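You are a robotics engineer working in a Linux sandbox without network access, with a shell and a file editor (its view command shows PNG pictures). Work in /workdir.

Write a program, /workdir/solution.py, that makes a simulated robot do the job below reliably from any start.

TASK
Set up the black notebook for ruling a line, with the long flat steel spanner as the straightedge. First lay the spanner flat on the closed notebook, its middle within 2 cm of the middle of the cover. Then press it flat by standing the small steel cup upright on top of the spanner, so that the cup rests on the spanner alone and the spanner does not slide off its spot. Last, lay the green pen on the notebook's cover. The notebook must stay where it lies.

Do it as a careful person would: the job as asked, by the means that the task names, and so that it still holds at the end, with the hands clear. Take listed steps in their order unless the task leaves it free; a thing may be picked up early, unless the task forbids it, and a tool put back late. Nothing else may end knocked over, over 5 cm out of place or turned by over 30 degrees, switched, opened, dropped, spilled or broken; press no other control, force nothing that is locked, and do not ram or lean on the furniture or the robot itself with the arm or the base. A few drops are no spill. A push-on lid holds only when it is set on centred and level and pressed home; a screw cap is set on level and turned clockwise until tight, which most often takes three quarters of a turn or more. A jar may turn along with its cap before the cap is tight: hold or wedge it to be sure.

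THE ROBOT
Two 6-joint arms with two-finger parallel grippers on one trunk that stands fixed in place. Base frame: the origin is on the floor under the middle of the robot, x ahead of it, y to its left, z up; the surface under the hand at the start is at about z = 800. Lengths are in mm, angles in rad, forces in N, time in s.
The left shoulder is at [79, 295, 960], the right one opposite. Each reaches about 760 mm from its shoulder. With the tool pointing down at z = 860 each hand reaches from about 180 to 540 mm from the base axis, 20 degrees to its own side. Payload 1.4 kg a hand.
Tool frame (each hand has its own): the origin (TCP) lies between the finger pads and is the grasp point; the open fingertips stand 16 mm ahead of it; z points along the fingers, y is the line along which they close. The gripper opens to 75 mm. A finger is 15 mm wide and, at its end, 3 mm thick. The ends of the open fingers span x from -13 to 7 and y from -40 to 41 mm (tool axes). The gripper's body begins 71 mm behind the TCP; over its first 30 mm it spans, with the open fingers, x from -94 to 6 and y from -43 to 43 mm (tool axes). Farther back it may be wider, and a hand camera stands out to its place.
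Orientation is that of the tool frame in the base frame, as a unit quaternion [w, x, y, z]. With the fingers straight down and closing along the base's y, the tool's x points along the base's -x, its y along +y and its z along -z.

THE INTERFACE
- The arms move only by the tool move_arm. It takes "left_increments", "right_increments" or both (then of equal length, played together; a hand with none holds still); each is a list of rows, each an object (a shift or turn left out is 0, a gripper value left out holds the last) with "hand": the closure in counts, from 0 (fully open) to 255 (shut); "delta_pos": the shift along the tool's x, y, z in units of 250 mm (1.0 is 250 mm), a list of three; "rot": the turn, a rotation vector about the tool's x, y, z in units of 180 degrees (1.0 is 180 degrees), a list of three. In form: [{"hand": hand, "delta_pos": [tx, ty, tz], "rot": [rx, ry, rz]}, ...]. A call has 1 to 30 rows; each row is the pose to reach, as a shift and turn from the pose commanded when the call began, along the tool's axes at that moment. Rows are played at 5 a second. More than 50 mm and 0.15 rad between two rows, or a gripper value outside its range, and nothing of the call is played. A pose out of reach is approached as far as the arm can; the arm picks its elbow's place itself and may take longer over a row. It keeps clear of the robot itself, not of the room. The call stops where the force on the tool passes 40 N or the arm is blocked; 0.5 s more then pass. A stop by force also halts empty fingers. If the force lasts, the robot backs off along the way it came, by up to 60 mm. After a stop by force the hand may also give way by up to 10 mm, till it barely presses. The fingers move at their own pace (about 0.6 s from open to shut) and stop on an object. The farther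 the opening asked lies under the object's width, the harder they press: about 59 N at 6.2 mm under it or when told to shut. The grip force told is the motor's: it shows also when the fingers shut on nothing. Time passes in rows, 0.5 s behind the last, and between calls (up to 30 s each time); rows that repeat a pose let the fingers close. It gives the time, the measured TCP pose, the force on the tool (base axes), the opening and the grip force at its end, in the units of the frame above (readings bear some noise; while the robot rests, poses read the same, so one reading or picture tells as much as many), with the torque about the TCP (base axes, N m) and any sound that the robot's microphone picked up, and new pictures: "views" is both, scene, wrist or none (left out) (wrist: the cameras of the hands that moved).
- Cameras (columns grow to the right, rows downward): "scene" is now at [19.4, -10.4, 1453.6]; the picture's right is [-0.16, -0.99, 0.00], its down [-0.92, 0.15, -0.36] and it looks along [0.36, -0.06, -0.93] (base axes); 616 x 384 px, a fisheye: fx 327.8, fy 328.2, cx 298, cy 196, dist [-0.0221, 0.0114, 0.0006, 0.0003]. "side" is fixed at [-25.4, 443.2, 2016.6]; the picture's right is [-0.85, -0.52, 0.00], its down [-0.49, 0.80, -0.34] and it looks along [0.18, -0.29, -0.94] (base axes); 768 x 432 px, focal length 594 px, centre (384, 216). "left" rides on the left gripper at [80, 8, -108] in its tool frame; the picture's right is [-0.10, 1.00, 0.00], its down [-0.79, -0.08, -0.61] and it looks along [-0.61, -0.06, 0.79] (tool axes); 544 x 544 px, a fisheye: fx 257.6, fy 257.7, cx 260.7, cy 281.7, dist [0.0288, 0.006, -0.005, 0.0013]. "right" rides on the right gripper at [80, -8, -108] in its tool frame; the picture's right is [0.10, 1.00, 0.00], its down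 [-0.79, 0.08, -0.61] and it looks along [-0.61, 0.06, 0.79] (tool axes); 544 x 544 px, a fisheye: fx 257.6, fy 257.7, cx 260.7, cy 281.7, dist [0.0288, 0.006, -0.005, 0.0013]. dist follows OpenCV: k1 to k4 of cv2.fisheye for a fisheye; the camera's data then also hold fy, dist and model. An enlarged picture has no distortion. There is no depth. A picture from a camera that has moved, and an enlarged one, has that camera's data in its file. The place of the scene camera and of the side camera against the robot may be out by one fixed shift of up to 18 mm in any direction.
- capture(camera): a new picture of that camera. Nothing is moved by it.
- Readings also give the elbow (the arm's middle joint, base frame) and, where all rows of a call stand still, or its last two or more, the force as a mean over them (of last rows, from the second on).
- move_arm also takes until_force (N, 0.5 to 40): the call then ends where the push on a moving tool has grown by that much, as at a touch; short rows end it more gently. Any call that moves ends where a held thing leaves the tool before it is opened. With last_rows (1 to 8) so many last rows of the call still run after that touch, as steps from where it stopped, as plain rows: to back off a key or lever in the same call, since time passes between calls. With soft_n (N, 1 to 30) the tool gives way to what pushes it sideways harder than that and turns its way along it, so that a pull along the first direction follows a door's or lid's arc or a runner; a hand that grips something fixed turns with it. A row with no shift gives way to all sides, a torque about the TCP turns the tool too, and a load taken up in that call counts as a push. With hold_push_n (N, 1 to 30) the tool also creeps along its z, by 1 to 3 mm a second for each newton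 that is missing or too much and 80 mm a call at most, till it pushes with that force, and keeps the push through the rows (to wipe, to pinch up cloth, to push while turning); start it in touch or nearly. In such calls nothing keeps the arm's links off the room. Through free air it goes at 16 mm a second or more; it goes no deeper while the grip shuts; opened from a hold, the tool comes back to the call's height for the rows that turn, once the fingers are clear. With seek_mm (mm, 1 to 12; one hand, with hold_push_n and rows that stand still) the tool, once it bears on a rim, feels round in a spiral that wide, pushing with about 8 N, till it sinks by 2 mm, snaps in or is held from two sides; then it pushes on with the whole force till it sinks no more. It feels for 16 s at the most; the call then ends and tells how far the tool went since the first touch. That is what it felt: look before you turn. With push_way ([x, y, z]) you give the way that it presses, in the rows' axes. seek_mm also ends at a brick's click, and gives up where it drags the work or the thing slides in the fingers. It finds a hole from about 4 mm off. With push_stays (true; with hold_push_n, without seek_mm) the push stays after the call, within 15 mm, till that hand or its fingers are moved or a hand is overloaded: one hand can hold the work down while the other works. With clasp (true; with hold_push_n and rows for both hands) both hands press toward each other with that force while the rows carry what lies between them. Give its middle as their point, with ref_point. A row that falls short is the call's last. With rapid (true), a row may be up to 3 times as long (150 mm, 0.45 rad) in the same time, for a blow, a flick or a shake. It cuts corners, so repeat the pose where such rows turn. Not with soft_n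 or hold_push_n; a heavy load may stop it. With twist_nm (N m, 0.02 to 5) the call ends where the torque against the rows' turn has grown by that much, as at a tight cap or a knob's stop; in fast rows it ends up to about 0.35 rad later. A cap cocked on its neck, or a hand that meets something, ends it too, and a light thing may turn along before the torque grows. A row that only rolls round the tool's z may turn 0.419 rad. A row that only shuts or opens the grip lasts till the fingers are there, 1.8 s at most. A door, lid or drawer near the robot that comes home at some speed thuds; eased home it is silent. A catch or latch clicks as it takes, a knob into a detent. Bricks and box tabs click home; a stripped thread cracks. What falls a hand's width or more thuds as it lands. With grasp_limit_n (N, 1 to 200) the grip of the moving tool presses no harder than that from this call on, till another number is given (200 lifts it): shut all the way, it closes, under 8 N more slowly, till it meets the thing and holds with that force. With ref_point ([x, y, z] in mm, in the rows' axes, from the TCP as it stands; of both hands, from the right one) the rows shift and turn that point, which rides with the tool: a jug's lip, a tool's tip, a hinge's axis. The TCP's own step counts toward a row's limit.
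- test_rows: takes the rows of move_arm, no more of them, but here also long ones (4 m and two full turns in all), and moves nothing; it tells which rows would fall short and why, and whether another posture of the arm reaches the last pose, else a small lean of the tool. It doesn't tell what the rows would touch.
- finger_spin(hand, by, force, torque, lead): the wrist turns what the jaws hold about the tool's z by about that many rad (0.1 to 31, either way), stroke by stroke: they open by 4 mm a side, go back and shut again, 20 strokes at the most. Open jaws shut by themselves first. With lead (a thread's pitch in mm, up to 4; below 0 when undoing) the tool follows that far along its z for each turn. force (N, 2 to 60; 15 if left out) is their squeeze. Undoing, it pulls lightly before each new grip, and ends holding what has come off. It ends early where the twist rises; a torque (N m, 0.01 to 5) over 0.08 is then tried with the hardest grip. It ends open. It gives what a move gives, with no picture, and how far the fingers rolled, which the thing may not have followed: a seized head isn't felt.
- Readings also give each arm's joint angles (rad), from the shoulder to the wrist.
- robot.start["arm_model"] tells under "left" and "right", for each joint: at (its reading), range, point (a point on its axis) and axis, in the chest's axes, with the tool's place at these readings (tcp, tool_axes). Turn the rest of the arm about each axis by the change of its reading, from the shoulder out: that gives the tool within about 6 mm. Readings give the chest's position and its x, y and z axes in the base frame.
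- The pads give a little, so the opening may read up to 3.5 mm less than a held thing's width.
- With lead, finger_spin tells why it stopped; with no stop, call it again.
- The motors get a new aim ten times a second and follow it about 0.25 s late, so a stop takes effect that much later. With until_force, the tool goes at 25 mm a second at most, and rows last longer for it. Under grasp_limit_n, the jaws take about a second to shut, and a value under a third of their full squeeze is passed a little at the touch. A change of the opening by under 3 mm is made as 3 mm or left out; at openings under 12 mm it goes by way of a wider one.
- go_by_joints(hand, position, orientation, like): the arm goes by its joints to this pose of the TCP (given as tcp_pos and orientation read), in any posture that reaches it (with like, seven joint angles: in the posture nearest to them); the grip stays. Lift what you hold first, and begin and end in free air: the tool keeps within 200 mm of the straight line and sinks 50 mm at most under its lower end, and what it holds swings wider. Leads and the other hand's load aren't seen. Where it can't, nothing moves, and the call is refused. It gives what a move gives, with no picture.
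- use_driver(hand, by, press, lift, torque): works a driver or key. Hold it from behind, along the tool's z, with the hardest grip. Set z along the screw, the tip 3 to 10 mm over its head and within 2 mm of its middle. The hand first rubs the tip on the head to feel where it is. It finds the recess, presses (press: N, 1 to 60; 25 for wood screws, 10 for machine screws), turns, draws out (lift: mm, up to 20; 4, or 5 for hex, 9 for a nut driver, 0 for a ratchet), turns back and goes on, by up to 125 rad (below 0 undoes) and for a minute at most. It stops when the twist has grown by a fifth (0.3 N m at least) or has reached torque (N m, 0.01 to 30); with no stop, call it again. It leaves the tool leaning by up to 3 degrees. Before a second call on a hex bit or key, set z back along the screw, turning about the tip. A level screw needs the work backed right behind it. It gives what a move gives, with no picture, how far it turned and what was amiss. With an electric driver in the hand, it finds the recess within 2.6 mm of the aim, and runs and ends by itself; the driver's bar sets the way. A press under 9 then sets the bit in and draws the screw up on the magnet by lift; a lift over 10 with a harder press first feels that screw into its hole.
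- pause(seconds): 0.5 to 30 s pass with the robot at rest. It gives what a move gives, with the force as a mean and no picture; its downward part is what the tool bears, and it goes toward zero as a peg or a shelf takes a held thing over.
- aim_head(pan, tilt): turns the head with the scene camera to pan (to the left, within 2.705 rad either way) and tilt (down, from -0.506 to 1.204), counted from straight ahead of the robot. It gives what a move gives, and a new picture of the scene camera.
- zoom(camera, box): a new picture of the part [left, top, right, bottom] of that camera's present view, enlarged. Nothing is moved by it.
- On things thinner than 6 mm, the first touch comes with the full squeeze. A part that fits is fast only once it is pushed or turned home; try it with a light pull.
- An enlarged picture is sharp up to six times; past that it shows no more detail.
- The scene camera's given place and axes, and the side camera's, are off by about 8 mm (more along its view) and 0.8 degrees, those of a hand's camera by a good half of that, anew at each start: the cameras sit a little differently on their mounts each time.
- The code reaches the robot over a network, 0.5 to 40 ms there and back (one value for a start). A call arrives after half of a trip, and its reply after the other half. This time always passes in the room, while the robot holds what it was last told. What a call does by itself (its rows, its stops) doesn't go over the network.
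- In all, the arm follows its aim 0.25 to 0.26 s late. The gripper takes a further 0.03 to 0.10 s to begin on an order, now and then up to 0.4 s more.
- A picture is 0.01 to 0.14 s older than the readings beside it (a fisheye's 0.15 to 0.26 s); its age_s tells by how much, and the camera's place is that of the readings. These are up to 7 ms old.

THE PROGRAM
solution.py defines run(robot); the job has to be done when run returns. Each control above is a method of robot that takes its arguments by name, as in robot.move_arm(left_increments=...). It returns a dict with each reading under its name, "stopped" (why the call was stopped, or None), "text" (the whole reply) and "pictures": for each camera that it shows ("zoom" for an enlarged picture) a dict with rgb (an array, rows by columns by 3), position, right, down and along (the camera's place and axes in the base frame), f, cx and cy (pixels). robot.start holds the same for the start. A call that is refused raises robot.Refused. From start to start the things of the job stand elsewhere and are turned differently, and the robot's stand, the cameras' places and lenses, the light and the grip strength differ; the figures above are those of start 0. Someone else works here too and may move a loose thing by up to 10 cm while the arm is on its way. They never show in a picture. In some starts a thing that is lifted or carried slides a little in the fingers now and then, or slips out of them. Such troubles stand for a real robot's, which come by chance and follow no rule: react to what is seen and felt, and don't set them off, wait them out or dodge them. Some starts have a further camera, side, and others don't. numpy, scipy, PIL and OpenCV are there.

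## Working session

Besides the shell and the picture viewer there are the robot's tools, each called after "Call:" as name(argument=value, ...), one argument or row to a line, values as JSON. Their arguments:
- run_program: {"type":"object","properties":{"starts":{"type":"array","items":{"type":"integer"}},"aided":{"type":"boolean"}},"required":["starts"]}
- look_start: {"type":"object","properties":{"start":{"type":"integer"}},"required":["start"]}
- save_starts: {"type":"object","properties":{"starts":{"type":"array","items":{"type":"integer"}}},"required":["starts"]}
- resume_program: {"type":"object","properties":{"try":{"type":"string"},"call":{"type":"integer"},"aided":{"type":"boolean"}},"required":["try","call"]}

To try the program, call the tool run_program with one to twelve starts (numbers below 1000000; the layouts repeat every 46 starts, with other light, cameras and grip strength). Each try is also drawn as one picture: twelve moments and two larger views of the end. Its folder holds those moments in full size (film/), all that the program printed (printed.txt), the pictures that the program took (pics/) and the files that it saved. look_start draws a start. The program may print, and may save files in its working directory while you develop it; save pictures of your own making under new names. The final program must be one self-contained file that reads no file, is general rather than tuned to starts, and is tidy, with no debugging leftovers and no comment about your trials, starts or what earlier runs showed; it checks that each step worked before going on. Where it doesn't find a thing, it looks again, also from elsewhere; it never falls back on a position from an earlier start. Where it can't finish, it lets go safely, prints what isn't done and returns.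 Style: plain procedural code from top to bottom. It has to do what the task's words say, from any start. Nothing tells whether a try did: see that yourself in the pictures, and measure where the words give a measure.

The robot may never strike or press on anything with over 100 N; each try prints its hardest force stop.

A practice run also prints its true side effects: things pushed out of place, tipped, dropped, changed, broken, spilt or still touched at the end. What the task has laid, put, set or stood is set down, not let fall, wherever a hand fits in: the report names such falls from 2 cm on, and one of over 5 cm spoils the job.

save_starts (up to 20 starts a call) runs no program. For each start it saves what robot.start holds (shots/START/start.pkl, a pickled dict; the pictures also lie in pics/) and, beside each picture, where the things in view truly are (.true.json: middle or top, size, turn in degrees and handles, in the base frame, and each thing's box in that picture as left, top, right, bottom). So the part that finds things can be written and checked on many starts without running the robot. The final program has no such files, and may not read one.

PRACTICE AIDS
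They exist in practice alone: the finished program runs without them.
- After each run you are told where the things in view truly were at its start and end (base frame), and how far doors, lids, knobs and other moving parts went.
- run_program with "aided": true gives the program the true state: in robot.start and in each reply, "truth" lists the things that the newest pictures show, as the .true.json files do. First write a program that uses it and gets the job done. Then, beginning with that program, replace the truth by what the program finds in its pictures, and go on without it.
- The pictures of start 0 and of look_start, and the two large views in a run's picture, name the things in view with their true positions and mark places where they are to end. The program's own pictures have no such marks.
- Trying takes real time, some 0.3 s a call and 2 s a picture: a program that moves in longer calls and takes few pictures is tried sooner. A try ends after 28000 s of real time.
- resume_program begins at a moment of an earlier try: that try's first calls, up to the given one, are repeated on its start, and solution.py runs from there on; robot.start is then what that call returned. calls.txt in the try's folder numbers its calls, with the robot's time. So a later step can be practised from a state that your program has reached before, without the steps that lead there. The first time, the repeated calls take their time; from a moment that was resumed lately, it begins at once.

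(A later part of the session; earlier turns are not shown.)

Call:
run_program(
  starts=[3,7,13,15,16,20],
  aided=true,
)

```text
start 3: the program ran to its end; ended at 1104 s after 846 calls; force stops 0; side effects: none; picture: runs/012_start3/film.png
truly, at the start (base frame, mm): spanner middle [385.0, -115.0, 804.0], turned 0.0 degrees; log book middle [419.0, 134.0, 806.0], turned -161.0 degrees; steel sample cup middle [456.0, -54.0, 820.0], turned -66.0 degrees; pen middle [413.0, -215.0, 805.0], turned -170.0 degrees; sponge middle [606.0, -149.0, 816.0]; jar lid middle [595.0, 25.0, 859.0], turned -90.0 degrees; cup drawer middle [387.0, 44.0, 662.0], slid to 0.0 (shut 0.0, open 400.0); jar lid middle [595.0, 110.0, 859.0], turned -90.0 degrees; limestone jar middle [595.0, 25.0, 831.0], turned -90.0 degrees; iron ore jar middle [595.0, 110.0, 831.0], turned -90.0 degrees; vial cap middle [581.0, 202.0, 865.0], turned -90.0 degrees; oven door middle [636.0, -371.0, 1144.0], turned to 0.0 degrees (shut 0.0, open 110.0); rejected sample vial middle [581.0, 202.0, 835.0], turned -90.0 degrees; vial cap middle [581.0, 244.0, 865.0], turned -90.0 degrees; sample spoon middle [630.0, -65.0, 807.0], turned 0.0 degrees; dosed sample vial middle [581.0, 244.0, 835.0], turned -90.0 degrees
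truly, at the end (base frame, mm): spanner middle [426.0, 137.0, 817.0], turned -70.0 degrees; log book middle [419.0, 134.0, 806.0], turned -161.0 degrees; steel sample cup middle [453.0, 14.0, 826.0], turned -73.0 degrees; pen middle [413.0, -215.0, 805.0], turned -170.0 degrees; front mixer button middle [529.0, 474.0, 856.0], slid to -0.0 (shut 0.0, open 4.0); rear mixer button middle [529.0, 426.0, 856.0], slid to -0.0 (shut 0.0, open 4.0); dose button middle [529.0, 522.0, 856.0], slid to -0.0 (shut 0.0, open 4.0); grams dial middle [529.0, 578.0, 860.0], turned to 0.0 degrees (shut 0.0, open 100.0); doser dial middle [529.0, 642.0, 860.0], turned to 0.0 degrees (shut 0.0, open 135.0); emergency stop button middle [610.0, 430.0, 874.0], slid to 0.0 (shut 0.0, open 8.0); vial cap middle [581.0, 328.0, 865.0], turned -90.0 degrees; vial drawer middle [387.0, 546.0, 662.0], slid to 0.0 (shut 0.0, open 400.0); sample vial middle [581.0, 328.0, 835.0], turned -90.0 degrees; vial cap middle [581.0, 286.0, 865.0], turned -90.0 degrees; oven switch middle [641.0, -543.0, 1083.0], turned to 0.0 degrees (shut 0.0, open 60.0); sample vial middle [581.0, 286.0, 835.0], turned -90.0 degrees
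truly, parts that move: cup drawer slides from 0 (shut) to 400 (open) mm: 0 at the start, 0 to 0 on the way, 0 at the end; oven door turns from 0 (shut) to 110 (open) degrees: 0 at the start, 0 to 0 on the way, 0 at the end; front mixer button slides from 0 (shut) to 4 (open) mm: -0 at the start, -0 to -0 on the way, -0 at the end; dose button slides from 0 (shut) to 4 (open) mm: -0 at the start, -0 to -0 on the way, -0 at the end; rear mixer button slides from 0 (shut) to 4 (open) mm: -0 at the start, -0 to -0 on the way, -0 at the end; grams dial turns from 0 (shut) to 100 (open) degrees: 0 at the start, 0 to 0 on the way, 0 at the end; doser dial turns from 0 (shut) to 135 (open) degrees: 0 at the start, 0 to 0 on the way, 0 at the end; vial drawer slides from 0 (shut) to 400 (open) mm: 0 at the start, 0 to 0 on the way, 0 at the end
LET GO of the cup
the cup is not seen from the left hand
the cup is not seen from the left hand
the cup has been moved
the cup is not between the fingers
the cup is not seen from the left hand
the cup is not between the fingers
the left hand does not come to rest over its goal
the cup is not between the fingers
the cup has been moved
the cup is not between the fingers
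the fingers did not close on the cup
the cup has been moved
the cup is not seen from the left hand
the cup is not seen from the left hand
the fingers did not close on the cup
the cup is not seen from the left hand
the fingers did not close on the cup
the left arm does not reach far enough
Not put in place: cup, pen

start 7: the program ran to its end; ended at 391 s after 442 calls; force stops 0; side effects: none; picture: runs/012_start7/film.png
truly, at the start (base frame, mm): spanner middle [348.0, -137.0, 804.0], turned 0.0 degrees; log book middle [328.0, 290.0, 806.0], turned -98.0 degrees; steel sample cup middle [389.0, 76.0, 820.0], turned -82.0 degrees; pen middle [356.0, -273.0, 805.0], turned 11.0 degrees; jar lid middle [551.0, 125.0, 859.0], turned -90.0 degrees; jar lid middle [551.0, 210.0, 859.0], turned -90.0 degrees; limestone jar middle [551.0, 125.0, 831.0], turned -90.0 degrees; iron ore jar middle [551.0, 210.0, 831.0], turned -90.0 degrees; sponge middle [566.0, -50.0, 816.0]; vial cap middle [537.0, 302.0, 865.0], turned -90.0 degrees; rejected sample vial middle [537.0, 302.0, 835.0], turned -90.0 degrees; cup drawer middle [387.0, 144.0, 662.0], slid to 0.0 (shut 0.0, open 400.0); vial cap middle [537.0, 344.0, 865.0], turned -90.0 degrees; sample spoon middle [586.0, 35.0, 807.0], turned 0.0 degrees; dosed sample vial middle [537.0, 344.0, 835.0], turned -90.0 degrees; vial cap middle [537.0, 386.0, 865.0], turned -90.0 degrees
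truly, at the end (base frame, mm): spanner middle [328.0, 297.0, 817.0], turned -8.0 degrees; log book middle [328.0, 289.0, 806.0], turned -98.0 degrees; steel sample cup middle [329.0, 294.0, 839.0], turned -83.0 degrees; pen middle [297.0, 239.0, 817.0], turned -7.0 degrees; rear mixer button middle [529.0, 526.0, 856.0], slid to -0.0 (shut 0.0, open 4.0); vial cap middle [537.0, 428.0, 865.0], turned -90.0 degrees; front mixer button middle [529.0, 574.0, 856.0], slid to -0.0 (shut 0.0, open 4.0); vial cap middle [537.0, 386.0, 865.0], turned -90.0 degrees; sample vial middle [537.0, 428.0, 835.0], turned -90.0 degrees; dose button middle [529.0, 622.0, 856.0], slid to -0.0 (shut 0.0, open 4.0); sample vial middle [537.0, 386.0, 835.0], turned -90.0 degrees; vial cap middle [537.0, 344.0, 865.0], turned -90.0 degrees; dosed sample vial middle [537.0, 344.0, 835.0], turned -90.0 degrees; grams dial middle [529.0, 678.0, 860.0], turned to 0.0 degrees (shut 0.0, open 100.0); vial cap middle [537.0, 302.0, 865.0], turned -90.0 degrees; blank vial middle [579.0, 428.0, 835.0], turned -90.0 degrees
truly, parts that move: cup drawer slides from 0 (shut) to 400 (open) mm: 0 at the start, 0 to 0 on the way, 0 at the end; rear mixer button slides from 0 (shut) to 4 (open) mm: -0 at the start, -0 to -0 on the way, -0 at the end; front mixer button slides from 0 (shut) to 4 (open) mm: -0 at the start, -0 to -0 on the way, -0 at the end; dose button slides from 0 (shut) to 4 (open) mm: -0 at the start, -0 to -0 on the way, -0 at the end; grams dial turns from 0 (shut) to 100 (open) degrees: 0 at the start, 0 to 0 on the way, 0 at the end; oven switch turns from 0 (shut) to 60 (open) degrees: 0 at the start, 0 to 0 on the way, 0 at the end; oven door turns from 0 (shut) to 110 (open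) degrees: 0 at the start, 0 to 0 on the way, 0 at the end; oven temperature dial turns from 0 (shut) to 270 (open) degrees: 0 at the start, 0 to 0 on the way, 0 at the end
the left arm does not reach far enough
LET GO of the cup
The job is done.

start 13: the program ran to its end; ended at 305 s after 327 calls; force stops 0; side effects: none; picture: runs/012_start13/film.png
truly, at the start (base frame, mm): spanner middle [386.0, -46.0, 804.0], turned 0.0 degrees; log book middle [381.0, 230.0, 806.0], turned 144.0 degrees; steel sample cup middle [478.0, 48.0, 820.0], turned 48.0 degrees; pen middle [506.0, -118.0, 805.0], turned -25.0 degrees; jar lid middle [642.0, 125.0, 859.0], turned -90.0 degrees; jar lid middle [642.0, 210.0, 859.0], turned -90.0 degrees; cup drawer middle [437.0, 144.0, 662.0], slid to 0.0 (shut 0.0, open 400.0); vial cap middle [628.0, 302.0, 865.0], turned -90.0 degrees; limestone jar middle [642.0, 125.0, 831.0], turned -90.0 degrees; iron ore jar middle [642.0, 210.0, 831.0], turned -90.0 degrees; rejected sample vial middle [628.0, 302.0, 835.0], turned -90.0 degrees; vial cap middle [628.0, 344.0, 865.0], turned -90.0 degrees; sponge middle [657.0, -50.0, 816.0]; dosed sample vial middle [628.0, 344.0, 835.0], turned -90.0 degrees; oven door middle [686.0, -271.0, 1144.0], turned to 0.0 degrees (shut 0.0, open 110.0); vial cap middle [628.0, 386.0, 865.0], turned -90.0 degrees
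truly, at the end (base frame, mm): spanner middle [383.0, 228.0, 817.0], turned 55.0 degrees; log book middle [380.0, 231.0, 806.0], turned 144.0 degrees; steel sample cup middle [384.0, 230.0, 839.0], turned 125.0 degrees; pen middle [321.0, 240.0, 818.0], turned 54.0 degrees; dose button middle [579.0, 622.0, 856.0], slid to -0.0 (shut 0.0, open 4.0); vial cap middle [628.0, 428.0, 865.0], turned -90.0 degrees; vial cap middle [628.0, 386.0, 865.0], turned -90.0 degrees; grams dial middle [579.0, 678.0, 860.0], turned to 0.0 degrees (shut 0.0, open 100.0); vial cap middle [628.0, 344.0, 865.0], turned -90.0 degrees; sample vial middle [628.0, 386.0, 835.0], turned -90.0 degrees; vial drawer middle [437.0, 646.0, 662.0], slid to 0.0 (shut 0.0, open 400.0); emergency stop button middle [660.0, 530.0, 874.0], slid to 0.0 (shut 0.0, open 8.0); dosed sample vial middle [628.0, 344.0, 835.0], turned -90.0 degrees; vial cap middle [628.0, 302.0, 865.0], turned -90.0 degrees; oven switch middle [691.0, -443.0, 1083.0], turned to 0.0 degrees (shut 0.0, open 60.0); doser dial middle [579.0, 742.0, 860.0], turned to 0.0 degrees (shut 0.0, open 135.0)
truly, parts that move: cup drawer slides from 0 (shut) to 400 (open) mm: 0 at the start, 0 to 0 on the way, 0 at the end; oven door turns from 0 (shut) to 110 (open) degrees: 0 at the start, 0 to 0 on the way, 0 at the end; rear mixer button slides from 0 (shut) to 4 (open) mm: -0 at the start, -0 to -0 on the way, -0 at the end; front mixer button slides from 0 (shut) to 4 (open) mm: -0 at the start, -0 to -0 on the way, -0 at the end; dose button slides from 0 (shut) to 4 (open) mm: -0 at the start, -0 to -0 on the way, -0 at the end; grams dial turns from 0 (shut) to 100 (open) degrees: 0 at the start, 0 to 0 on the way, 0 at the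 end; vial drawer slides from 0 (shut) to 400 (open) mm: 0 at the start, 0 to 0 on the way, 0 at the end; emergency stop button slides from 0 (shut) to 8 (open) mm: 0 at the start, 0 to 0 on the way, 0 at the end
the spanner slipped out of the fingers
the cup has been moved
The job is done.

start 15: the program ran to its end; ended at 377 s after 355 calls; force stops 0; side effects: none; picture: runs/012_start15/film.png
truly, at the start (base frame, mm): spanner middle [396.0, -102.0, 804.0], turned 0.0 degrees; log book middle [359.0, 243.0, 806.0], turned 158.0 degrees; steel sample cup middle [524.0, -3.0, 820.0], turned -123.0 degrees; pen middle [439.0, -239.0, 805.0], turned -12.0 degrees; sponge middle [623.0, -100.0, 816.0]; jar lid middle [608.0, 75.0, 859.0], turned -90.0 degrees; jar lid middle [608.0, 160.0, 859.0], turned -90.0 degrees; limestone jar middle [608.0, 75.0, 831.0], turned -90.0 degrees; cup drawer middle [437.0, 94.0, 662.0], slid to 0.0 (shut 0.0, open 400.0); iron ore jar middle [608.0, 160.0, 831.0], turned -90.0 degrees; vial cap middle [594.0, 252.0, 865.0], turned -90.0 degrees; rejected sample vial middle [594.0, 252.0, 835.0], turned -90.0 degrees; sample spoon middle [643.0, -15.0, 807.0], turned 0.0 degrees; vial cap middle [594.0, 294.0, 865.0], turned -90.0 degrees; dosed sample vial middle [594.0, 294.0, 835.0], turned -90.0 degrees
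truly, at the end (base frame, mm): spanner middle [361.0, 241.0, 817.0], turned 68.0 degrees; log book middle [359.0, 243.0, 806.0], turned 158.0 degrees; steel sample cup middle [362.0, 240.0, 839.0], turned 5.0 degrees; pen middle [299.0, 243.0, 817.0], turned -112.0 degrees; vial cap middle [594.0, 378.0, 865.0], turned -90.0 degrees; grams dial middle [579.0, 628.0, 860.0], turned to 0.0 degrees (shut 0.0, open 100.0); vial cap middle [594.0, 336.0, 865.0], turned -90.0 degrees; vial drawer middle [437.0, 596.0, 662.0], slid to 0.0 (shut 0.0, open 400.0); vial cap middle [594.0, 294.0, 865.0], turned -90.0 degrees; doser dial middle [579.0, 692.0, 860.0], turned to 0.0 degrees (shut 0.0, open 135.0); dosed sample vial middle [594.0, 294.0, 835.0], turned -90.0 degrees; emergency stop button middle [660.0, 480.0, 874.0], slid to 0.0 (shut 0.0, open 8.0); vial cap middle [594.0, 252.0, 865.0], turned -90.0 degrees; blank vial middle [636.0, 378.0, 835.0], turned -90.0 degrees; small vial rack middle [615.0, 315.0, 821.0], turned -90.0 degrees
truly, parts that move: cup drawer slides from 0 (shut) to 400 (open) mm: 0 at the start, 0 to 0 on the way, 0 at the end; rear mixer button slides from 0 (shut) to 4 (open) mm: -0 at the start, -0 to -0 on the way, -0 at the end; front mixer button slides from 0 (shut) to 4 (open) mm: -0 at the start, -0 to -0 on the way, -0 at the end; dose button slides from 0 (shut) to 4 (open) mm: -0 at the start, -0 to -0 on the way, -0 at the end; grams dial turns from 0 (shut) to 100 (open) degrees: 0 at the start, 0 to 0 on the way, 0 at the end; vial drawer slides from 0 (shut) to 400 (open) mm: 0 at the start, 0 to 0 on the way, 0 at the end; doser dial turns from 0 (shut) to 135 (open) degrees: 0 at the start, 0 to 0 on the way, 0 at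 the end; record drawer slides from 0 (shut) to 400 (open) mm: 0 at the start, 0 to 0 on the way, 0 at the end
the left hand does not come to rest over its goal
The job is done.

start 16: the program ran to its end; ended at 331 s after 351 calls; force stops 0; side effects: none; picture: runs/012_start16/film.png
truly, at the start (base frame, mm): spanner middle [319.0, -42.0, 804.0], turned 0.0 degrees; log book middle [327.0, 188.0, 806.0], turned 168.0 degrees; steel sample cup middle [385.0, 29.0, 820.0], turned -97.0 degrees; pen middle [467.0, -205.0, 805.0], turned -161.0 degrees; jar lid middle [483.0, 125.0, 859.0], turned -90.0 degrees; jar lid middle [483.0, 210.0, 859.0], turned -90.0 degrees; limestone jar middle [483.0, 125.0, 831.0], turned -90.0 degrees; iron ore jar middle [483.0, 210.0, 831.0], turned -90.0 degrees; vial cap middle [469.0, 302.0, 865.0], turned -90.0 degrees; rejected sample vial middle [469.0, 302.0, 835.0], turned -90.0 degrees; sponge middle [498.0, -50.0, 816.0]; vial cap middle [469.0, 344.0, 865.0], turned -90.0 degrees; sample spoon middle [518.0, 35.0, 807.0], turned 0.0 degrees; dosed sample vial middle [469.0, 344.0, 835.0], turned -90.0 degrees; vial cap middle [469.0, 386.0, 865.0], turned -90.0 degrees; bench scale tare button middle [587.0, 195.0, 819.0], slid to -0.0 (shut 0.0, open 2.0)
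truly, at the end (base frame, mm): spanner middle [335.0, 188.0, 817.0], turned -101.0 degrees; log book middle [327.0, 188.0, 806.0], turned 168.0 degrees; steel sample cup middle [336.0, 187.0, 839.0], turned 145.0 degrees; pen middle [265.0, 164.0, 818.0], turned -103.0 degrees; vial cap middle [469.0, 428.0, 865.0], turned -90.0 degrees; vial cap middle [469.0, 386.0, 865.0], turned -90.0 degrees; vial cap middle [469.0, 344.0, 865.0], turned -90.0 degrees; sample vial middle [469.0, 386.0, 835.0], turned -90.0 degrees; vial cap middle [469.0, 302.0, 865.0], turned -90.0 degrees; blank vial middle [511.0, 428.0, 835.0], turned -90.0 degrees; rear mixer button middle [529.0, 526.0, 856.0], slid to -0.0 (shut 0.0, open 4.0); small vial rack middle [490.0, 365.0, 821.0], turned -90.0 degrees; blank vial middle [511.0, 386.0, 835.0], turned -90.0 degrees; front mixer button middle [529.0, 574.0, 856.0], slid to -0.0 (shut 0.0, open 4.0); rejected sample vial middle [469.0, 302.0, 835.0], turned -90.0 degrees; dose button middle [529.0, 622.0, 856.0], slid to -0.0 (shut 0.0, open 4.0)
truly, parts that move: bench scale tare button slides from 0 (shut) to 2 (open) mm: -0 at the start, -0 to -0 on the way, -0 at the end; rear mixer button slides from 0 (shut) to 4 (open) mm: -0 at the start, -0 to -0 on the way, -0 at the end; front mixer button slides from 0 (shut) to 4 (open) mm: -0 at the start, -0 to -0 on the way, -0 at the end; cup drawer slides from 0 (shut) to 400 (open) mm: 0 at the start, 0 to 0 on the way, 0 at the end; oven switch turns from 0 (shut) to 60 (open) degrees: 0 at the start, 0 to 0 on the way, 0 at the end; oven temperature dial turns from 0 (shut) to 270 (open) degrees: 0 at the start, 0 to 0 on the way, 0 at the end; oven door turns from 0 (shut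) to 110 (open) degrees: 0 at the start, 0 to 0 on the way, 0 at the end; dose button slides from 0 (shut) to 4 (open) mm: -0 at the start, -0 to -0 on the way, -0 at the end
the spanner has been moved
the cup slipped out of the fingers
the right arm does not reach far enough
The job is done.

start 20: the program ran to its end; ended at 283 s after 313 calls; force stops 0; side effects: none; picture: runs/012_start20/film.png
truly, at the start (base frame, mm): spanner middle [330.0, -96.0, 804.0], turned 0.0 degrees; log book middle [345.0, 250.0, 806.0], turned -100.0 degrees; steel sample cup middle [489.0, -49.0, 820.0], turned -9.0 degrees; pen middle [449.0, -315.0, 805.0], turned 130.0 degrees; jar lid middle [565.0, 60.0, 859.0], turned -90.0 degrees; jar lid middle [565.0, 145.0, 859.0], turned -90.0 degrees; limestone jar middle [565.0, 60.0, 831.0], turned -90.0 degrees; sponge middle [580.0, -115.0, 816.0]; iron ore jar middle [565.0, 145.0, 831.0], turned -90.0 degrees; vial cap middle [551.0, 237.0, 865.0], turned -90.0 degrees; cup drawer middle [437.0, 44.0, 662.0], slid to 0.0 (shut 0.0, open 400.0); rejected sample vial middle [551.0, 237.0, 835.0], turned -90.0 degrees; vial cap middle [551.0, 279.0, 865.0], turned -90.0 degrees; dosed sample vial middle [551.0, 279.0, 835.0], turned -90.0 degrees; sample spoon middle [600.0, -30.0, 807.0], turned 0.0 degrees; vial cap middle [551.0, 321.0, 865.0], turned -90.0 degrees
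truly, at the end (base frame, mm): spanner middle [344.0, 247.0, 817.0], turned -9.0 degrees; log book middle [345.0, 250.0, 806.0], turned -100.0 degrees; steel sample cup middle [345.0, 246.0, 839.0], turned 19.0 degrees; pen middle [325.0, 308.0, 817.0], turned 170.0 degrees; vial cap middle [551.0, 363.0, 865.0], turned -90.0 degrees; front mixer button middle [579.0, 474.0, 856.0], slid to -0.0 (shut 0.0, open 4.0); dose button middle [579.0, 522.0, 856.0], slid to -0.0 (shut 0.0, open 4.0); rear mixer button middle [579.0, 426.0, 856.0], slid to -0.0 (shut 0.0, open 4.0); sample vial middle [551.0, 363.0, 835.0], turned -90.0 degrees; vial cap middle [551.0, 321.0, 865.0], turned -90.0 degrees; grams dial middle [579.0, 578.0, 860.0], turned to 0.0 degrees (shut 0.0, open 100.0); sample vial middle [551.0, 321.0, 835.0], turned -90.0 degrees; vial cap middle [551.0, 279.0, 865.0], turned -90.0 degrees; doser dial middle [579.0, 642.0, 860.0], turned to 0.0 degrees (shut 0.0, open 135.0); blank vial middle [593.0, 363.0, 835.0], turned -90.0 degrees; dosed sample vial middle [551.0, 279.0, 835.0], turned -90.0 degrees
truly, parts that move: cup drawer slides from 0 (shut) to 400 (open) mm: 0 at the start, 0 to 0 on the way, 0 at the end; front mixer button slides from 0 (shut) to 4 (open) mm: -0 at the start, -0 to -0 on the way, -0 at the end; rear mixer button slides from 0 (shut) to 4 (open) mm: -0 at the start, -0 to -0 on the way, -0 at the end; dose button slides from 0 (shut) to 4 (open) mm: -0 at the start, -0 to -0 on the way, -0 at the end; grams dial turns from 0 (shut) to 100 (open) degrees: 0 at the start, 0 to 0 on the way, 0 at the end; vial drawer slides from 0 (shut) to 400 (open) mm: 0 at the start, 0 to 0 on the way, 0 at the end; doser dial turns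 from 0 (shut) to 135 (open) degrees: 0 at the start, 0 to 0 on the way, 0 at the end; record drawer slides from 0 (shut) to 400 (open) mm: 0 at the start, 0 to 0 on the way, 0 at the end
the left arm does not reach far enough
the spanner slipped out of the fingers
The job is done.
```

```bash
cd /workdir; ls; ls dev runs; wc -l dev/main.py; cat dev/build.sh; cat dev/sab.py; cat dev/mksab.py
```

```text
dev
pics
runs
shots
solution.py
start0
dev:
__pycache__
build.sh
common.py
dbg.py
e1.png
e10.png
e4.png
err.pkl
err.py
err2.py
fing.py
fing2.py
fitj.py
g.png
g1.png
g2.png
grid.py
kin.py
lib0.py
list.py
m1.png
m2.png
m3.png
m4.png
main.py
main_v1.py
mksab.py
mont.py
reach.py
sab.py
shapes.py
show.py
summ.py
t1.py
t2.py
t3.py
t4.py
t5.py
t6.py
t7.py
tail.py
text.py
tr.sh
vis1.py

runs:
004_start0
005_start0
006_start1
006_start10
006_start4
007_start12
007_start17
007_start2
007_start21
007_start25
007_start28
007_start32
007_start35
007_start39
007_start44
007_start5
007_start8
008_start5
009_start0
009_start1
009_start12
009_start28
010_start2
010_start21
010_start3
010_start39
010_start44
010_start6
010_start7
010_start8
011_start11
011_start13
011_start14
011_start15
011_start16
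011_start18
011_start19
011_start20
011_start22
011_start9
012_start13
012_start15
012_start16
012_start20
012_start3
012_start7
1077 dev/main.py
cd /workdir/dev; cat main.py tail.py > ../solution.py


# ---- practice only: let go at an awkward spot once, to try the recovery
_SCEN=@@SCEN@@
_sd=set_down; _S={}
def set_down(robot,world,hand,seat,base):
    key=min(_SCEN,key=lambda k:abs(np.array(k)-robot.start['left_tcp_pos'][:2]-np.array(robot.start['right_tcp_pos'][:2])*.37).sum())
    name,rel,x,y,h,yaw=_SCEN[key]
    if not _S and base and world['held'][hand][0]==name:
        _S[0]=1
        def goal():
            grip=world['held'][hand][1]; home=world['pose'][base]@seat; P=world['pose'][rel]
            if rel=='notebook':
                k=np.argmin([np.linalg.norm((P@frame([*e,0]))[:2,3]-world['taken_from'][:2,3]) for e in [(74,0),(0,105),(-74,0),(0,-105)]])
                P=P@frame([0,0,0],k*np.pi/2)@frame([COVER[k%2],0,0])
            at=P@frame([x,y,0]); a=yaw_of(home)
            if yaw is not None: a=yaw_of(P)+yaw; a+=np.pi*(abs(wrap(a-yaw_of(home)))>np.pi/2)
            return frame([*at[:2,3],TABLE+h],a+np.pi*(grip[1,1]<0))@np.linalg.inv(grip)
        hover(robot,world,hand,None if rel=='cup' else rel,goal,0)
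        world['held'].pop(hand); set_fingers(robot,world,hand,75 if name=='cup' else 30)
        raise RuntimeError('LET GO of the '+name)
    return _sd(robot,world,hand,seat,base)
import pickle,sys,numpy as np
S=eval(sys.argv[1]); out={}
for s,v in S.items():
    st=pickle.load(open('/workdir/shots/%d/start.pkl'%s,'rb'))
    out[tuple((np.array(st['left_tcp_pos'][:2])+np.array(st['right_tcp_pos'][:2])*.37).round(1).tolist())]=v
open('/workdir/solution.py','w').write(open('main.py').read()+open('tail.py').read()+open('sab.py').read().replace('@@SCEN@@',repr(out)))
```

```bash
cd /workdir; sed -n 1,420p dev/main.py
```

```text
"""Lay the spanner on the notebook, stand the cup on the spanner, then lay the pen on the cover.

Things are found by fitting their outlines to the edges in a picture. One Kalman filter holds their
poses together with the errors of the head camera and of the arms' joints, so each look also tells
where a hand truly is. Heights are felt by touch. Poses are 4 x 4 matrices in mm; a small change of
a pose is six numbers, a shift and a turn about the pose's own origin.
"""
import cv2
import numpy as np
from scipy import linalg, ndimage

TABLE = 800.0
HANDS = ("left", "right")
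SIDE = {"left": 1, "right": -1}
STEPS = ("spanner", "cup", "pen")
THINGS = ("notebook",) + STEPS
GOES_ON = {"spanner": "notebook", "cup": "spanner", "pen": "notebook"}

# Heights of a thing's origin over what it lies on and of its top over its origin, and its reach.
REST = {"notebook": 12.5, "spanner": 3.7, "cup": 0.0, "pen": 5.3}
TOP = {"notebook": 1.0, "spanner": 5.5, "cup": 40.0, "pen": 6.0}
RADIUS = {"notebook": 132.0, "spanner": 88.0, "cup": 25.0, "pen": 72.0}
COVER = np.array([74.0, 105.0])
MIDDLE = np.array([-2.0, 0.0])
SHANK_TOP = 2.0
CLUTTER_HEIGHT = 70.0

# The grip on each thing: its width, the opening round it, the fingertips' height and the most lean.
WIDTH = {"spanner": 14.0, "cup": 46.0, "pen": 10.6}
OPENING = {"spanner": 36.0, "cup": 75.0, "pen": 34.0}
RELEASE = {"spanner": 34.0, "cup": 75.0, "pen": 27.0}
TIP_HEIGHT = {"spanner": 1.0, "cup": 17.0, "pen": 1.0}
MOST_LEAN = {"spanner": 0.45, "cup": 0.65, "pen": 0.45}
LEEWAY = {"spanner": [10, 2, 4], "notebook": [6, 6, 10], None: [30, 30, 30]}
GRIP_FORCE = 40
LONGEST_STEP = np.array([15, 15, 30, 0.06, 0.06, 0.06])
PINCH = np.array([1.0, 0.0, 14.0])
TIP = np.array([6.5, 0.0, 16.0])

# A finger from its tip back, in tool axes: z, thickness, and x of the edge away from the camera.
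FINGER = np.array([[16, 0.85, -8.2], [4, 3.45, -19.4], [-8, 5.25, -27.3], [-20, 9.3, -35.2],
                   [-32, 14.5, -42.8], [-44, 19.45, -52.0], [-60, 26.0, -64.0]])

# The filter's state. An arm has six lasting joint errors and six of play, new at each look.
SLOT = {"head": slice(0, 6), "left": slice(6, 18), "right": slice(18, 30),
        "notebook": slice(30, 36), "spanner": slice(36, 42), "cup": slice(42, 48),
        "pen": slice(48, 54)}
HEAD_ERROR = np.array([11, 11, 13, 0.011, 0.011, 0.011])
JOINT_ERROR = np.radians([1.7] * 6)
JOINT_PLAY = np.radians([0.5, 0.35, 0.35, 0.4, 0.4, 0.4])
JOINTS = [0, 1, 3, 4, 5, 6]

CELL = 2.0
WORK_AREA = (190.0, -500.0, 670.0, 460.0)
COARSE = (12, 9, 6, 4, 3, 2)
FINE = (4, 3, 2, 2)
FOUND = {"notebook": 0.47, "spanner": 0.72, "cup": 0.62, "pen": 0.7}
SURE = 0.8
GRIPPED = 0.33
ATTEMPTS = 20


# ---------------------------------------------------------------- geometry

def turn(vector):
    return cv2.Rodrigues(np.array(vector, float))[0]


def turn_vector(matrix):
    return cv2.Rodrigues(np.ascontiguousarray(matrix))[0].ravel()


def frame(place, yaw=0.0, axes=np.eye(3)):
    pose = np.eye(4)
    pose[:3, :3] = turn([0, 0, yaw]) @ axes
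    pose[:3, 3] = place
    return pose


def nudge(pose, change):
    return frame(pose[:3, 3] + change[:3], axes=turn(change[3:]) @ pose[:3, :3])


def gap(start, end):
    return np.r_[end[:3, 3] - start[:3, 3], turn_vector(end[:3, :3] @ start[:3, :3].T)]


def raised(pose, height):
    return frame([0, 0, height]) @ pose


def carried(pose, points):
    return points @ pose[:3, :3].T + pose[:3, 3]


def lever(arm):
    """Turns a small change about one point into the same change about a point `arm` from it."""
    matrix = np.eye(6)
    matrix[:3, 3:] = np.cross(np.eye(3), arm).T
    return matrix


def wrap(angle):
    return (angle + np.pi) % (2 * np.pi) - np.pi


def yaw_of(pose):
    return np.arctan2(-pose[0, 1], pose[1, 1])


# ---------------------------------------------------------------- outlines

def trace(corners, spacing, sign=0, layer=0):
    """Edge samples along a line: place, direction, sign (+1: brighter to the left), picture layer."""
    corners = np.array(corners, float)
    run_up = np.r_[0, np.cumsum(np.linalg.norm(np.diff(corners, axis=0), axis=1))]
    count = max(1, round(run_up[-1] / spacing))
    at = (np.arange(count) + 0.5) * run_up[-1] / count
    piece = np.searchsorted(run_up, at) - 1
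    way = (corners[piece + 1] - corners[piece]) / np.diff(run_up)[piece, None]
    return np.c_[corners[piece] + way * (at - run_up[piece])[:, None], way,
                 np.full(count, sign), np.full(count, layer)]


def arc(centre, radius, first=0.0, last=2 * np.pi):
    angle = np.linspace(first, last, 73)
    return np.array(centre) + radius * np.c_[np.cos(angle), np.sin(angle), 0 * angle]


def notebook_outline(eye):
    """The cover with its spiral on the -x side, and the strokes of its white title."""
    corners = np.c_[COVER * [[-1, -1], [1, -1], [1, 1], [-1, 1]], np.zeros(4)]
    parts = []
    for side, outward in enumerate([(0, -1), (1, 0), (0, 1), (-1, 0)]):
        ends = corners[[side, (side + 1) % 4]]
        spacing = 16 if side == 3 else 8
        if (eye - ends[0])[:2] @ outward > 0:
            parts += [trace(ends, 2 * spacing, -1), trace(ends - [0, 0, 9.5], 2 * spacing)]
        else:
            parts.append(trace(ends, spacing, -1))
    for x, sign in [(-25.2, -1), (-14.9, 1), (2.5, -1), (5.4, 1), (9.8, -1)]:
        parts.append(trace([[x, 40.5, 0], [x, 49.5, 0]], 3, sign))
    for left, right, y, sign in [(-1, 9, 52.2, -1), (10, 19, 52.2, -1), (10, 19, 40.3, 1),
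                                 (22, 29, 52.3, -1), (22, 29, 40.1, 1)]:
        parts.append(trace([[left, y, 0], [right, y, 0]], 3, sign))
    parts += [trace(arc([-7.5, 46.2, 0], 6.1), 4, 1), trace(arc([-7.5, 46.2, 0], 3.4), 4, -1)]
    return np.vstack(parts) - [0, 0, 1.8, 0, 0, 0, 0, 0]


def spanner_outline(eye):
    """The shank along x, the ring at its -x end and the open head at the other."""
    flank = np.array([[-65, 7.1, 0], [-55, 6.4, 0], [-20, 6.6, 0], [30, 7.2, 0], [47, 8, 0],
                      [60, 9.7, 0]])
    ring, head = [-76.3, 0, 5], [72.7, 1.3, 1.3]
    return np.vstack([trace(flank, 4.5), trace(flank * [1, -1, 1], 4.5),
                      trace(arc(ring, 10.4), 4), trace(arc(ring, 7.2), 4),
                      trace(arc(head, 14.5, 0.87, 2.36), 3), trace(arc(head, 14.5, 3.93, 5.85), 3)])


def cup_outline(eye):
    """The rim, and as much of the wall and foot as shows from the eye."""
    parts = [trace(arc([0, 0, 39], 24), 4, 1), trace(arc([0, 0, 39], 21.5), 10, -1)]
    distance, bearing = np.hypot(eye[0], eye[1]), np.arctan2(eye[1], eye[0])
    if distance > 40:
        half = np.arccos(22.5 / distance)
        foot = arc([0, 0, 0.5], 22.4, bearing - half, bearing + half)
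        parts += [trace(foot, 4, 1), trace([foot[0] + [0, 0, 30], foot[0]], 4, 1),
                  trace([foot[-1], foot[-1] + [0, 0, 30]], 4, 1)]
    return np.vstack(parts)


def pen_outline(eye):
    """The green barrel (in the picture's green layer), then the dark grip and the tip toward +x."""
    across = np.array([0, eye[2], -eye[1]]) / np.hypot(eye[1], eye[2])
    along = np.array([1.0, 0, 0])
    parts = [trace([x * along - 3.5 * across, x * along + 3.5 * across], 2, sign, 1)
             for x, sign in [(-62, -1), (19.5, 1)]]
    for side in (1, -1):
        flank = side * across
        parts += [trace([-58 * along + 5 * flank, 18 * along + 5 * flank], 5.5, -side, 1),
                  trace([21 * along + 5.2 * flank, 53 * along + 4.6 * flank, 70 * along + flank], 3)]
    return np.vstack(parts)


def finger_outline(opening):
    parts = []
    for side in (1, -1):
        depth, thickness, far = FINGER[:6].T
        face = side * (opening / 2 + 1.15)
        parts += [trace(np.c_[0 * depth + TIP[0], face + side * thickness, depth], 3),
                  trace(np.c_[far, 0 * depth + face, depth][:5], 3.5, -side)]
    return np.vstack(parts)


def finger_corners(opening, side):
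    depth, thickness, far = FINGER.T
    face, near = 0 * depth + side * (opening / 2 + 1.15), 0 * depth + TIP[0]
    return np.r_[np.c_[near, face, depth], np.c_[near, face + side * thickness, depth],
                 np.c_[far, face, depth]]


OUTLINE = {"notebook": notebook_outline, "spanner": spanner_outline, "cup": cup_outline,
           "pen": pen_outline}


def posed_outline(view, outline, pose):
    edges = outline(pose[:3, :3].T @ (view["pose"][:3, 3] - pose[:3, 3]))
    return np.c_[carried(pose, edges[:, :3]), edges[:, 3:6] @ pose[:3, :3].T, edges[:, 6:]]


# ---------------------------------------------------------------- pictures

def make_view(picture):
    """A picture as two layers, log brightness and greenness, with its grain and its camera."""
    red, green, blue = np.log(cv2.GaussianBlur(picture["rgb"].astype(np.float32), (0, 0), 0.7)
                              + 25).transpose(2, 0, 1)
    layers = np.dstack([(red + green + blue) / 3, 2 * green - red - blue])
    lit = picture["rgb"].max(axis=2)[:, 2:] > 12
    grain = np.maximum(1.5 * np.median(abs(layers[:, 2:] - layers[:, :-2])[lit], axis=0), 0.012)
    axes = turn(turn_vector(np.c_[picture["right"], picture["down"], picture["along"]]))
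    return {"layers": layers, "grain": grain, "pose": frame(picture["position"], axes=axes),
            "focus": np.array([picture["f"], picture.get("fy", picture["f"])]),
            "centre": np.array([picture["cx"], picture["cy"]]),
            "fisheye": picture["dist"] if picture.get("model") == "fisheye" else None}


def project(view, points):
    local = (points - view["pose"][:3, 3]) @ view["pose"][:3, :3]
    if view["fisheye"] is None:
        scale = 1 / np.maximum(local[..., 2], 1.0)
    else:
        off_axis = np.hypot(local[..., 0], local[..., 1]) + 1e-9
        angle = np.arctan2(off_axis, local[..., 2])
        scale = angle * np.polyval(np.r_[view["fisheye"][::-1], 1], angle ** 2) / off_axis
    return view["centre"] + view["focus"] * local[..., :2] * scale[..., None]


def sample(view, pixels):
    return cv2.remap(view["layers"], pixels.astype(np.float32), None, cv2.INTER_LINEAR,
                     borderValue=(np.nan, np.nan))


def blanked(view, bodies, margin=3):
    """The view without the parts that these bodies, each a set of points, cover."""
    covered = np.zeros(view["layers"].shape[:2], np.uint8)
    for body in bodies:
        hull = cv2.convexHull(np.clip(project(view, body), -3000, 3000).round().astype(np.int32))
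        cv2.fillConvexPoly(covered, hull, 1)
        cv2.polylines(covered, [hull], True, 1, 2 * margin)
    return dict(view, layers=np.where(covered[..., None], np.float32(np.nan), view["layers"]))


def nearest_edges(view, edges, reach):
    """For each sample: its normal in the picture, the way to the edge there, and that edge's step."""
    pixels = project(view, edges[:, :3])
    along = project(view, edges[:, :3] + 0.5 * edges[:, 3:6]) - pixels
    along /= np.linalg.norm(along, axis=1, keepdims=True) + 1e-9
    normal = np.c_[along[:, 1], -along[:, 0]]
    ways = np.arange(-reach - 1.5, reach + 1.6, 0.5)
    comb = pixels[:, None] + ways[None, :, None] * normal[:, None]
    rows, layer = np.arange(len(edges)), edges[:, 7].astype(int)
    profile = np.mean([sample(view, comb + k * along[:, None]) for k in range(-2, 3)], axis=0)
    step, ways = profile[:, 4:] - profile[:, :-4], ways[3:-3]
    step = np.where(edges[:, 6:7] == 0, np.hypot(step[..., 0], 0.7 * step[..., 1]),
                    step[rows, :, layer] * edges[:, 6:7])
    seen = np.isfinite(step[:, 1:-1][:, abs(ways) <= 2]).all(axis=1)
    peaks = np.where(step[:, 1:-1] >= np.maximum(step[:, 2:], step[:, :-2]), step[:, 1:-1], 0).clip(0)
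    best = np.argmax(peaks / (peaks + 0.25) * np.exp(-0.5 * (ways / reach) ** 2), axis=1)
    return normal, ways[best], peaks[rows, best] * seen / view["grain"][layer], seen


def polish(view, outline, pose, prior, prior_cov, reaches):
    """Pull an outline onto the picture's edges. Gives its pose, covariance and the share found."""
    prior_weight = np.linalg.inv(prior_cov)
    for reach in reaches:
        edges = posed_outline(view, outline, pose)
        normal, way, strength, _ = nearest_edges(view, edges, reach)
        points = edges[:, None, :3]
        slope = ((project(view, points + np.eye(3)) - project(view, points)) * normal[:, None]).sum(2)
        slope = np.c_[slope, np.cross(edges[:, :3] - pose[:3, 3], slope)]
        trust = np.clip(strength / 4, 0, 1) ** 2 / (2.5 * max(reach / 3, 1)) ** 2
        change = np.zeros(6)
        for width in (2, 1, 1):
            weight = trust / (1 + (3 * (way - slope @ change) / (width * reach)) ** 2)
            certainty = slope.T @ (slope * weight[:, None]) + prior_weight
            change = np.linalg.solve(certainty,
                                     slope.T @ (weight * way) - prior_weight @ gap(prior, pose))
        pose = nudge(pose, change)
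    _, _, strength, seen = nearest_edges(view, posed_outline(view, outline, pose), 2)
    share = np.clip((strength - 2) / 3, 0, 1).sum() / max(seen.sum(), 0.4 * len(seen))
    return pose, np.linalg.inv(certainty), share


def level_grid(area, level):
    x, y = np.mgrid[area[0]:area[2]:CELL, area[1]:area[3]:CELL]
    return np.dstack([x, y, np.full(x.shape, level)])


def likely_places(view, name, level, area, count):
    """The poses within an area, with the origin at this level, that fit the picture best."""
    edges = OUTLINE[name](np.array([0, 0, 1000.0]))
    pad = int(RADIUS[name] / CELL) + 2
    grid = level_grid(np.array(area) + CELL * pad * np.array([-1, -1, 1, 1]),
                      level + edges[:, 2].mean())
    flat = sample(view, project(view, grid))
    fields = {}
    for layer in np.unique(edges[:, 7]).astype(int):
        by_x, by_y = np.nan_to_num(np.gradient(flat[..., layer] / view["grain"][layer]))
        facing = []
        for angle in np.arange(16) * np.pi / 8:
            cos, sin = np.cos(angle), np.sin(angle)
            step = (by_x * cos + by_y * sin - abs(by_y * cos - by_x * sin)).clip(0) ** 2
            facing.append(cv2.dilate(np.float32(step / (step + 4)), np.ones((2, 2))))
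        facing = np.array([cv2.blur(field, (2, 2), anchor=(0, 0)) for field in facing])
        either = np.maximum(facing, np.roll(facing, 8, axis=0))
        fields[layer, True], fields[layer, False] = facing - facing.mean(0), either - either.mean(0)
    rows, columns = np.array(grid.shape[:2]) - 2 * pad
    best, best_yaw = np.full((rows, columns), -np.inf), np.zeros((rows, columns))
    for yaw in [0.0] if name == "cup" else np.arange(0, 2 * np.pi, 5 / RADIUS[name]):
        cells = np.rint(edges[:, :3] @ turn([0, 0, yaw]).T / CELL).astype(int) + pad
        normals = np.arctan2(edges[:, 4], edges[:, 3]) + yaw + np.where(edges[:, 6] < 0, -1, 1) * np.pi / 2
        score = np.zeros((rows, columns), np.float32)
        for (i, j, _), normal, edge in zip(cells, np.rint(normals * 8 / np.pi).astype(int), edges):
            score += fields[edge[7], edge[6] != 0][normal % 16, i:i + rows, j:j + columns]
        best_yaw[score > best] = yaw
        best = np.maximum(best, score)
    places = []
    for _ in range(count):
        i, j = np.unravel_index(np.argmax(best), best.shape)
        places.append(frame([*grid[i + pad, j + pad, :2], level], best_yaw[i, j]))
        best[max(i - 6, 0):i + 7, max(j - 6, 0):j + 7] = -np.inf
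    return places


# ---------------------------------------------------------------- the arms

def forward(model, angles):
    """The tool's pose at these joint angles, and how it changes with each of them."""
    chain, axes, points = np.eye(4), [], []
    for angle, joint in zip(angles, JOINTS):
        axis, point = np.array(model["axis"][joint]), np.array(model["point"][joint])
        axes.append(chain[:3, :3] @ axis)
        points.append(carried(chain, point))
        swing = turn(axis * (angle - model["at"][joint]))
        chain = chain @ frame(point - swing @ point, axes=swing)
    tool = chain @ frame(model["tcp"], axes=turn(turn_vector(np.array(model["tool_axes"]).T)))
    slope = np.r_[np.cross(axes, tool[:3, 3] - points).T, np.transpose(axes)]
    return frame(model["chest"]) @ tool, slope


def bearing_from_base(model, pose):
    offset = pose[:3, 3] - model["chest"] - model["point"][0]
    return np.arctan2(offset[1], offset[0])


def motor_angles(world, hand, pose):
    """The joint readings at which the tool truly has this pose, and how far they are from a limit."""
    model = world["model"][hand]
    bearing = bearing_from_base(model, pose)
    angles = np.array([-SIDE[hand] * bearing, 0.4, 1.6, 0.8, 1.57,
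                       SIDE[hand] * wrap(yaw_of(pose) - bearing)])
    scale = np.array([1, 1, 1, 200, 200, 200])
    for _ in range(20):
        tool, slope = forward(model, angles)
        miss, slope = gap(tool, pose) * scale, slope * scale[:, None]
        if abs(miss).max() < 0.5:
            break
        change = np.linalg.solve(slope.T @ slope + 100 * np.eye(6), slope.T @ miss)
        angles = angles + change / max(1, abs(change).max() / 0.4)
    angles = angles - joint_errors(world, hand)
    low, high = np.array(model["range"])[JOINTS].T
    low[2] += 0.3
    return angles, np.minimum(angles - low, high - angles).min() if abs(miss).max() < 0.5 else -1.0


def joint_errors(world, hand):
    return world["error"][SLOT[hand]].reshape(2, 6).sum(axis=0)


def correction(world, hand, angles):
    """Takes the tool's pose as read at these joint readings to its true pose."""
    model = world["model"][hand]
    return (forward(model, angles + joint_errors(world, hand))[0]
            @ np.linalg.inv(forward(model, angles)[0]))


def read_angles(world, hand):
    return np.array(world["reading"][hand + "_joint angles"])[JOINTS]


def read_pose(world, hand):
    w, x, y, z = world["reading"][hand + "_orientation"]
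    sine = np.linalg.norm([x, y, z])
    axes = turn(2 * np.arctan2(sine, w) * np.array([x, y, z]) / sine)
    return frame(world["reading"][hand + "_tcp_pos"], axes=axes)


def tool_pose(world, hand):
    return correction(world, hand, read_angles(world, hand)) @ read_pose(world, hand)


def upward_force(world, hand):
    return world["reading"][hand + "_wrist_force"][2]


def opening_of(world, hand):
    return world["reading"][hand + "_gripper_width"]


# ---------------------------------------------------------------- the filter

def restart(world, part, spread):
    """Drop what the filter knows of one part of its state."""
    world["error"][part] = 0
    world["cov"][part, :] = 0
    world["cov"][:, part] = 0
    world["cov"][part, part] = np.diag(np.square(spread))


def camera_link(world, view, pose):
```

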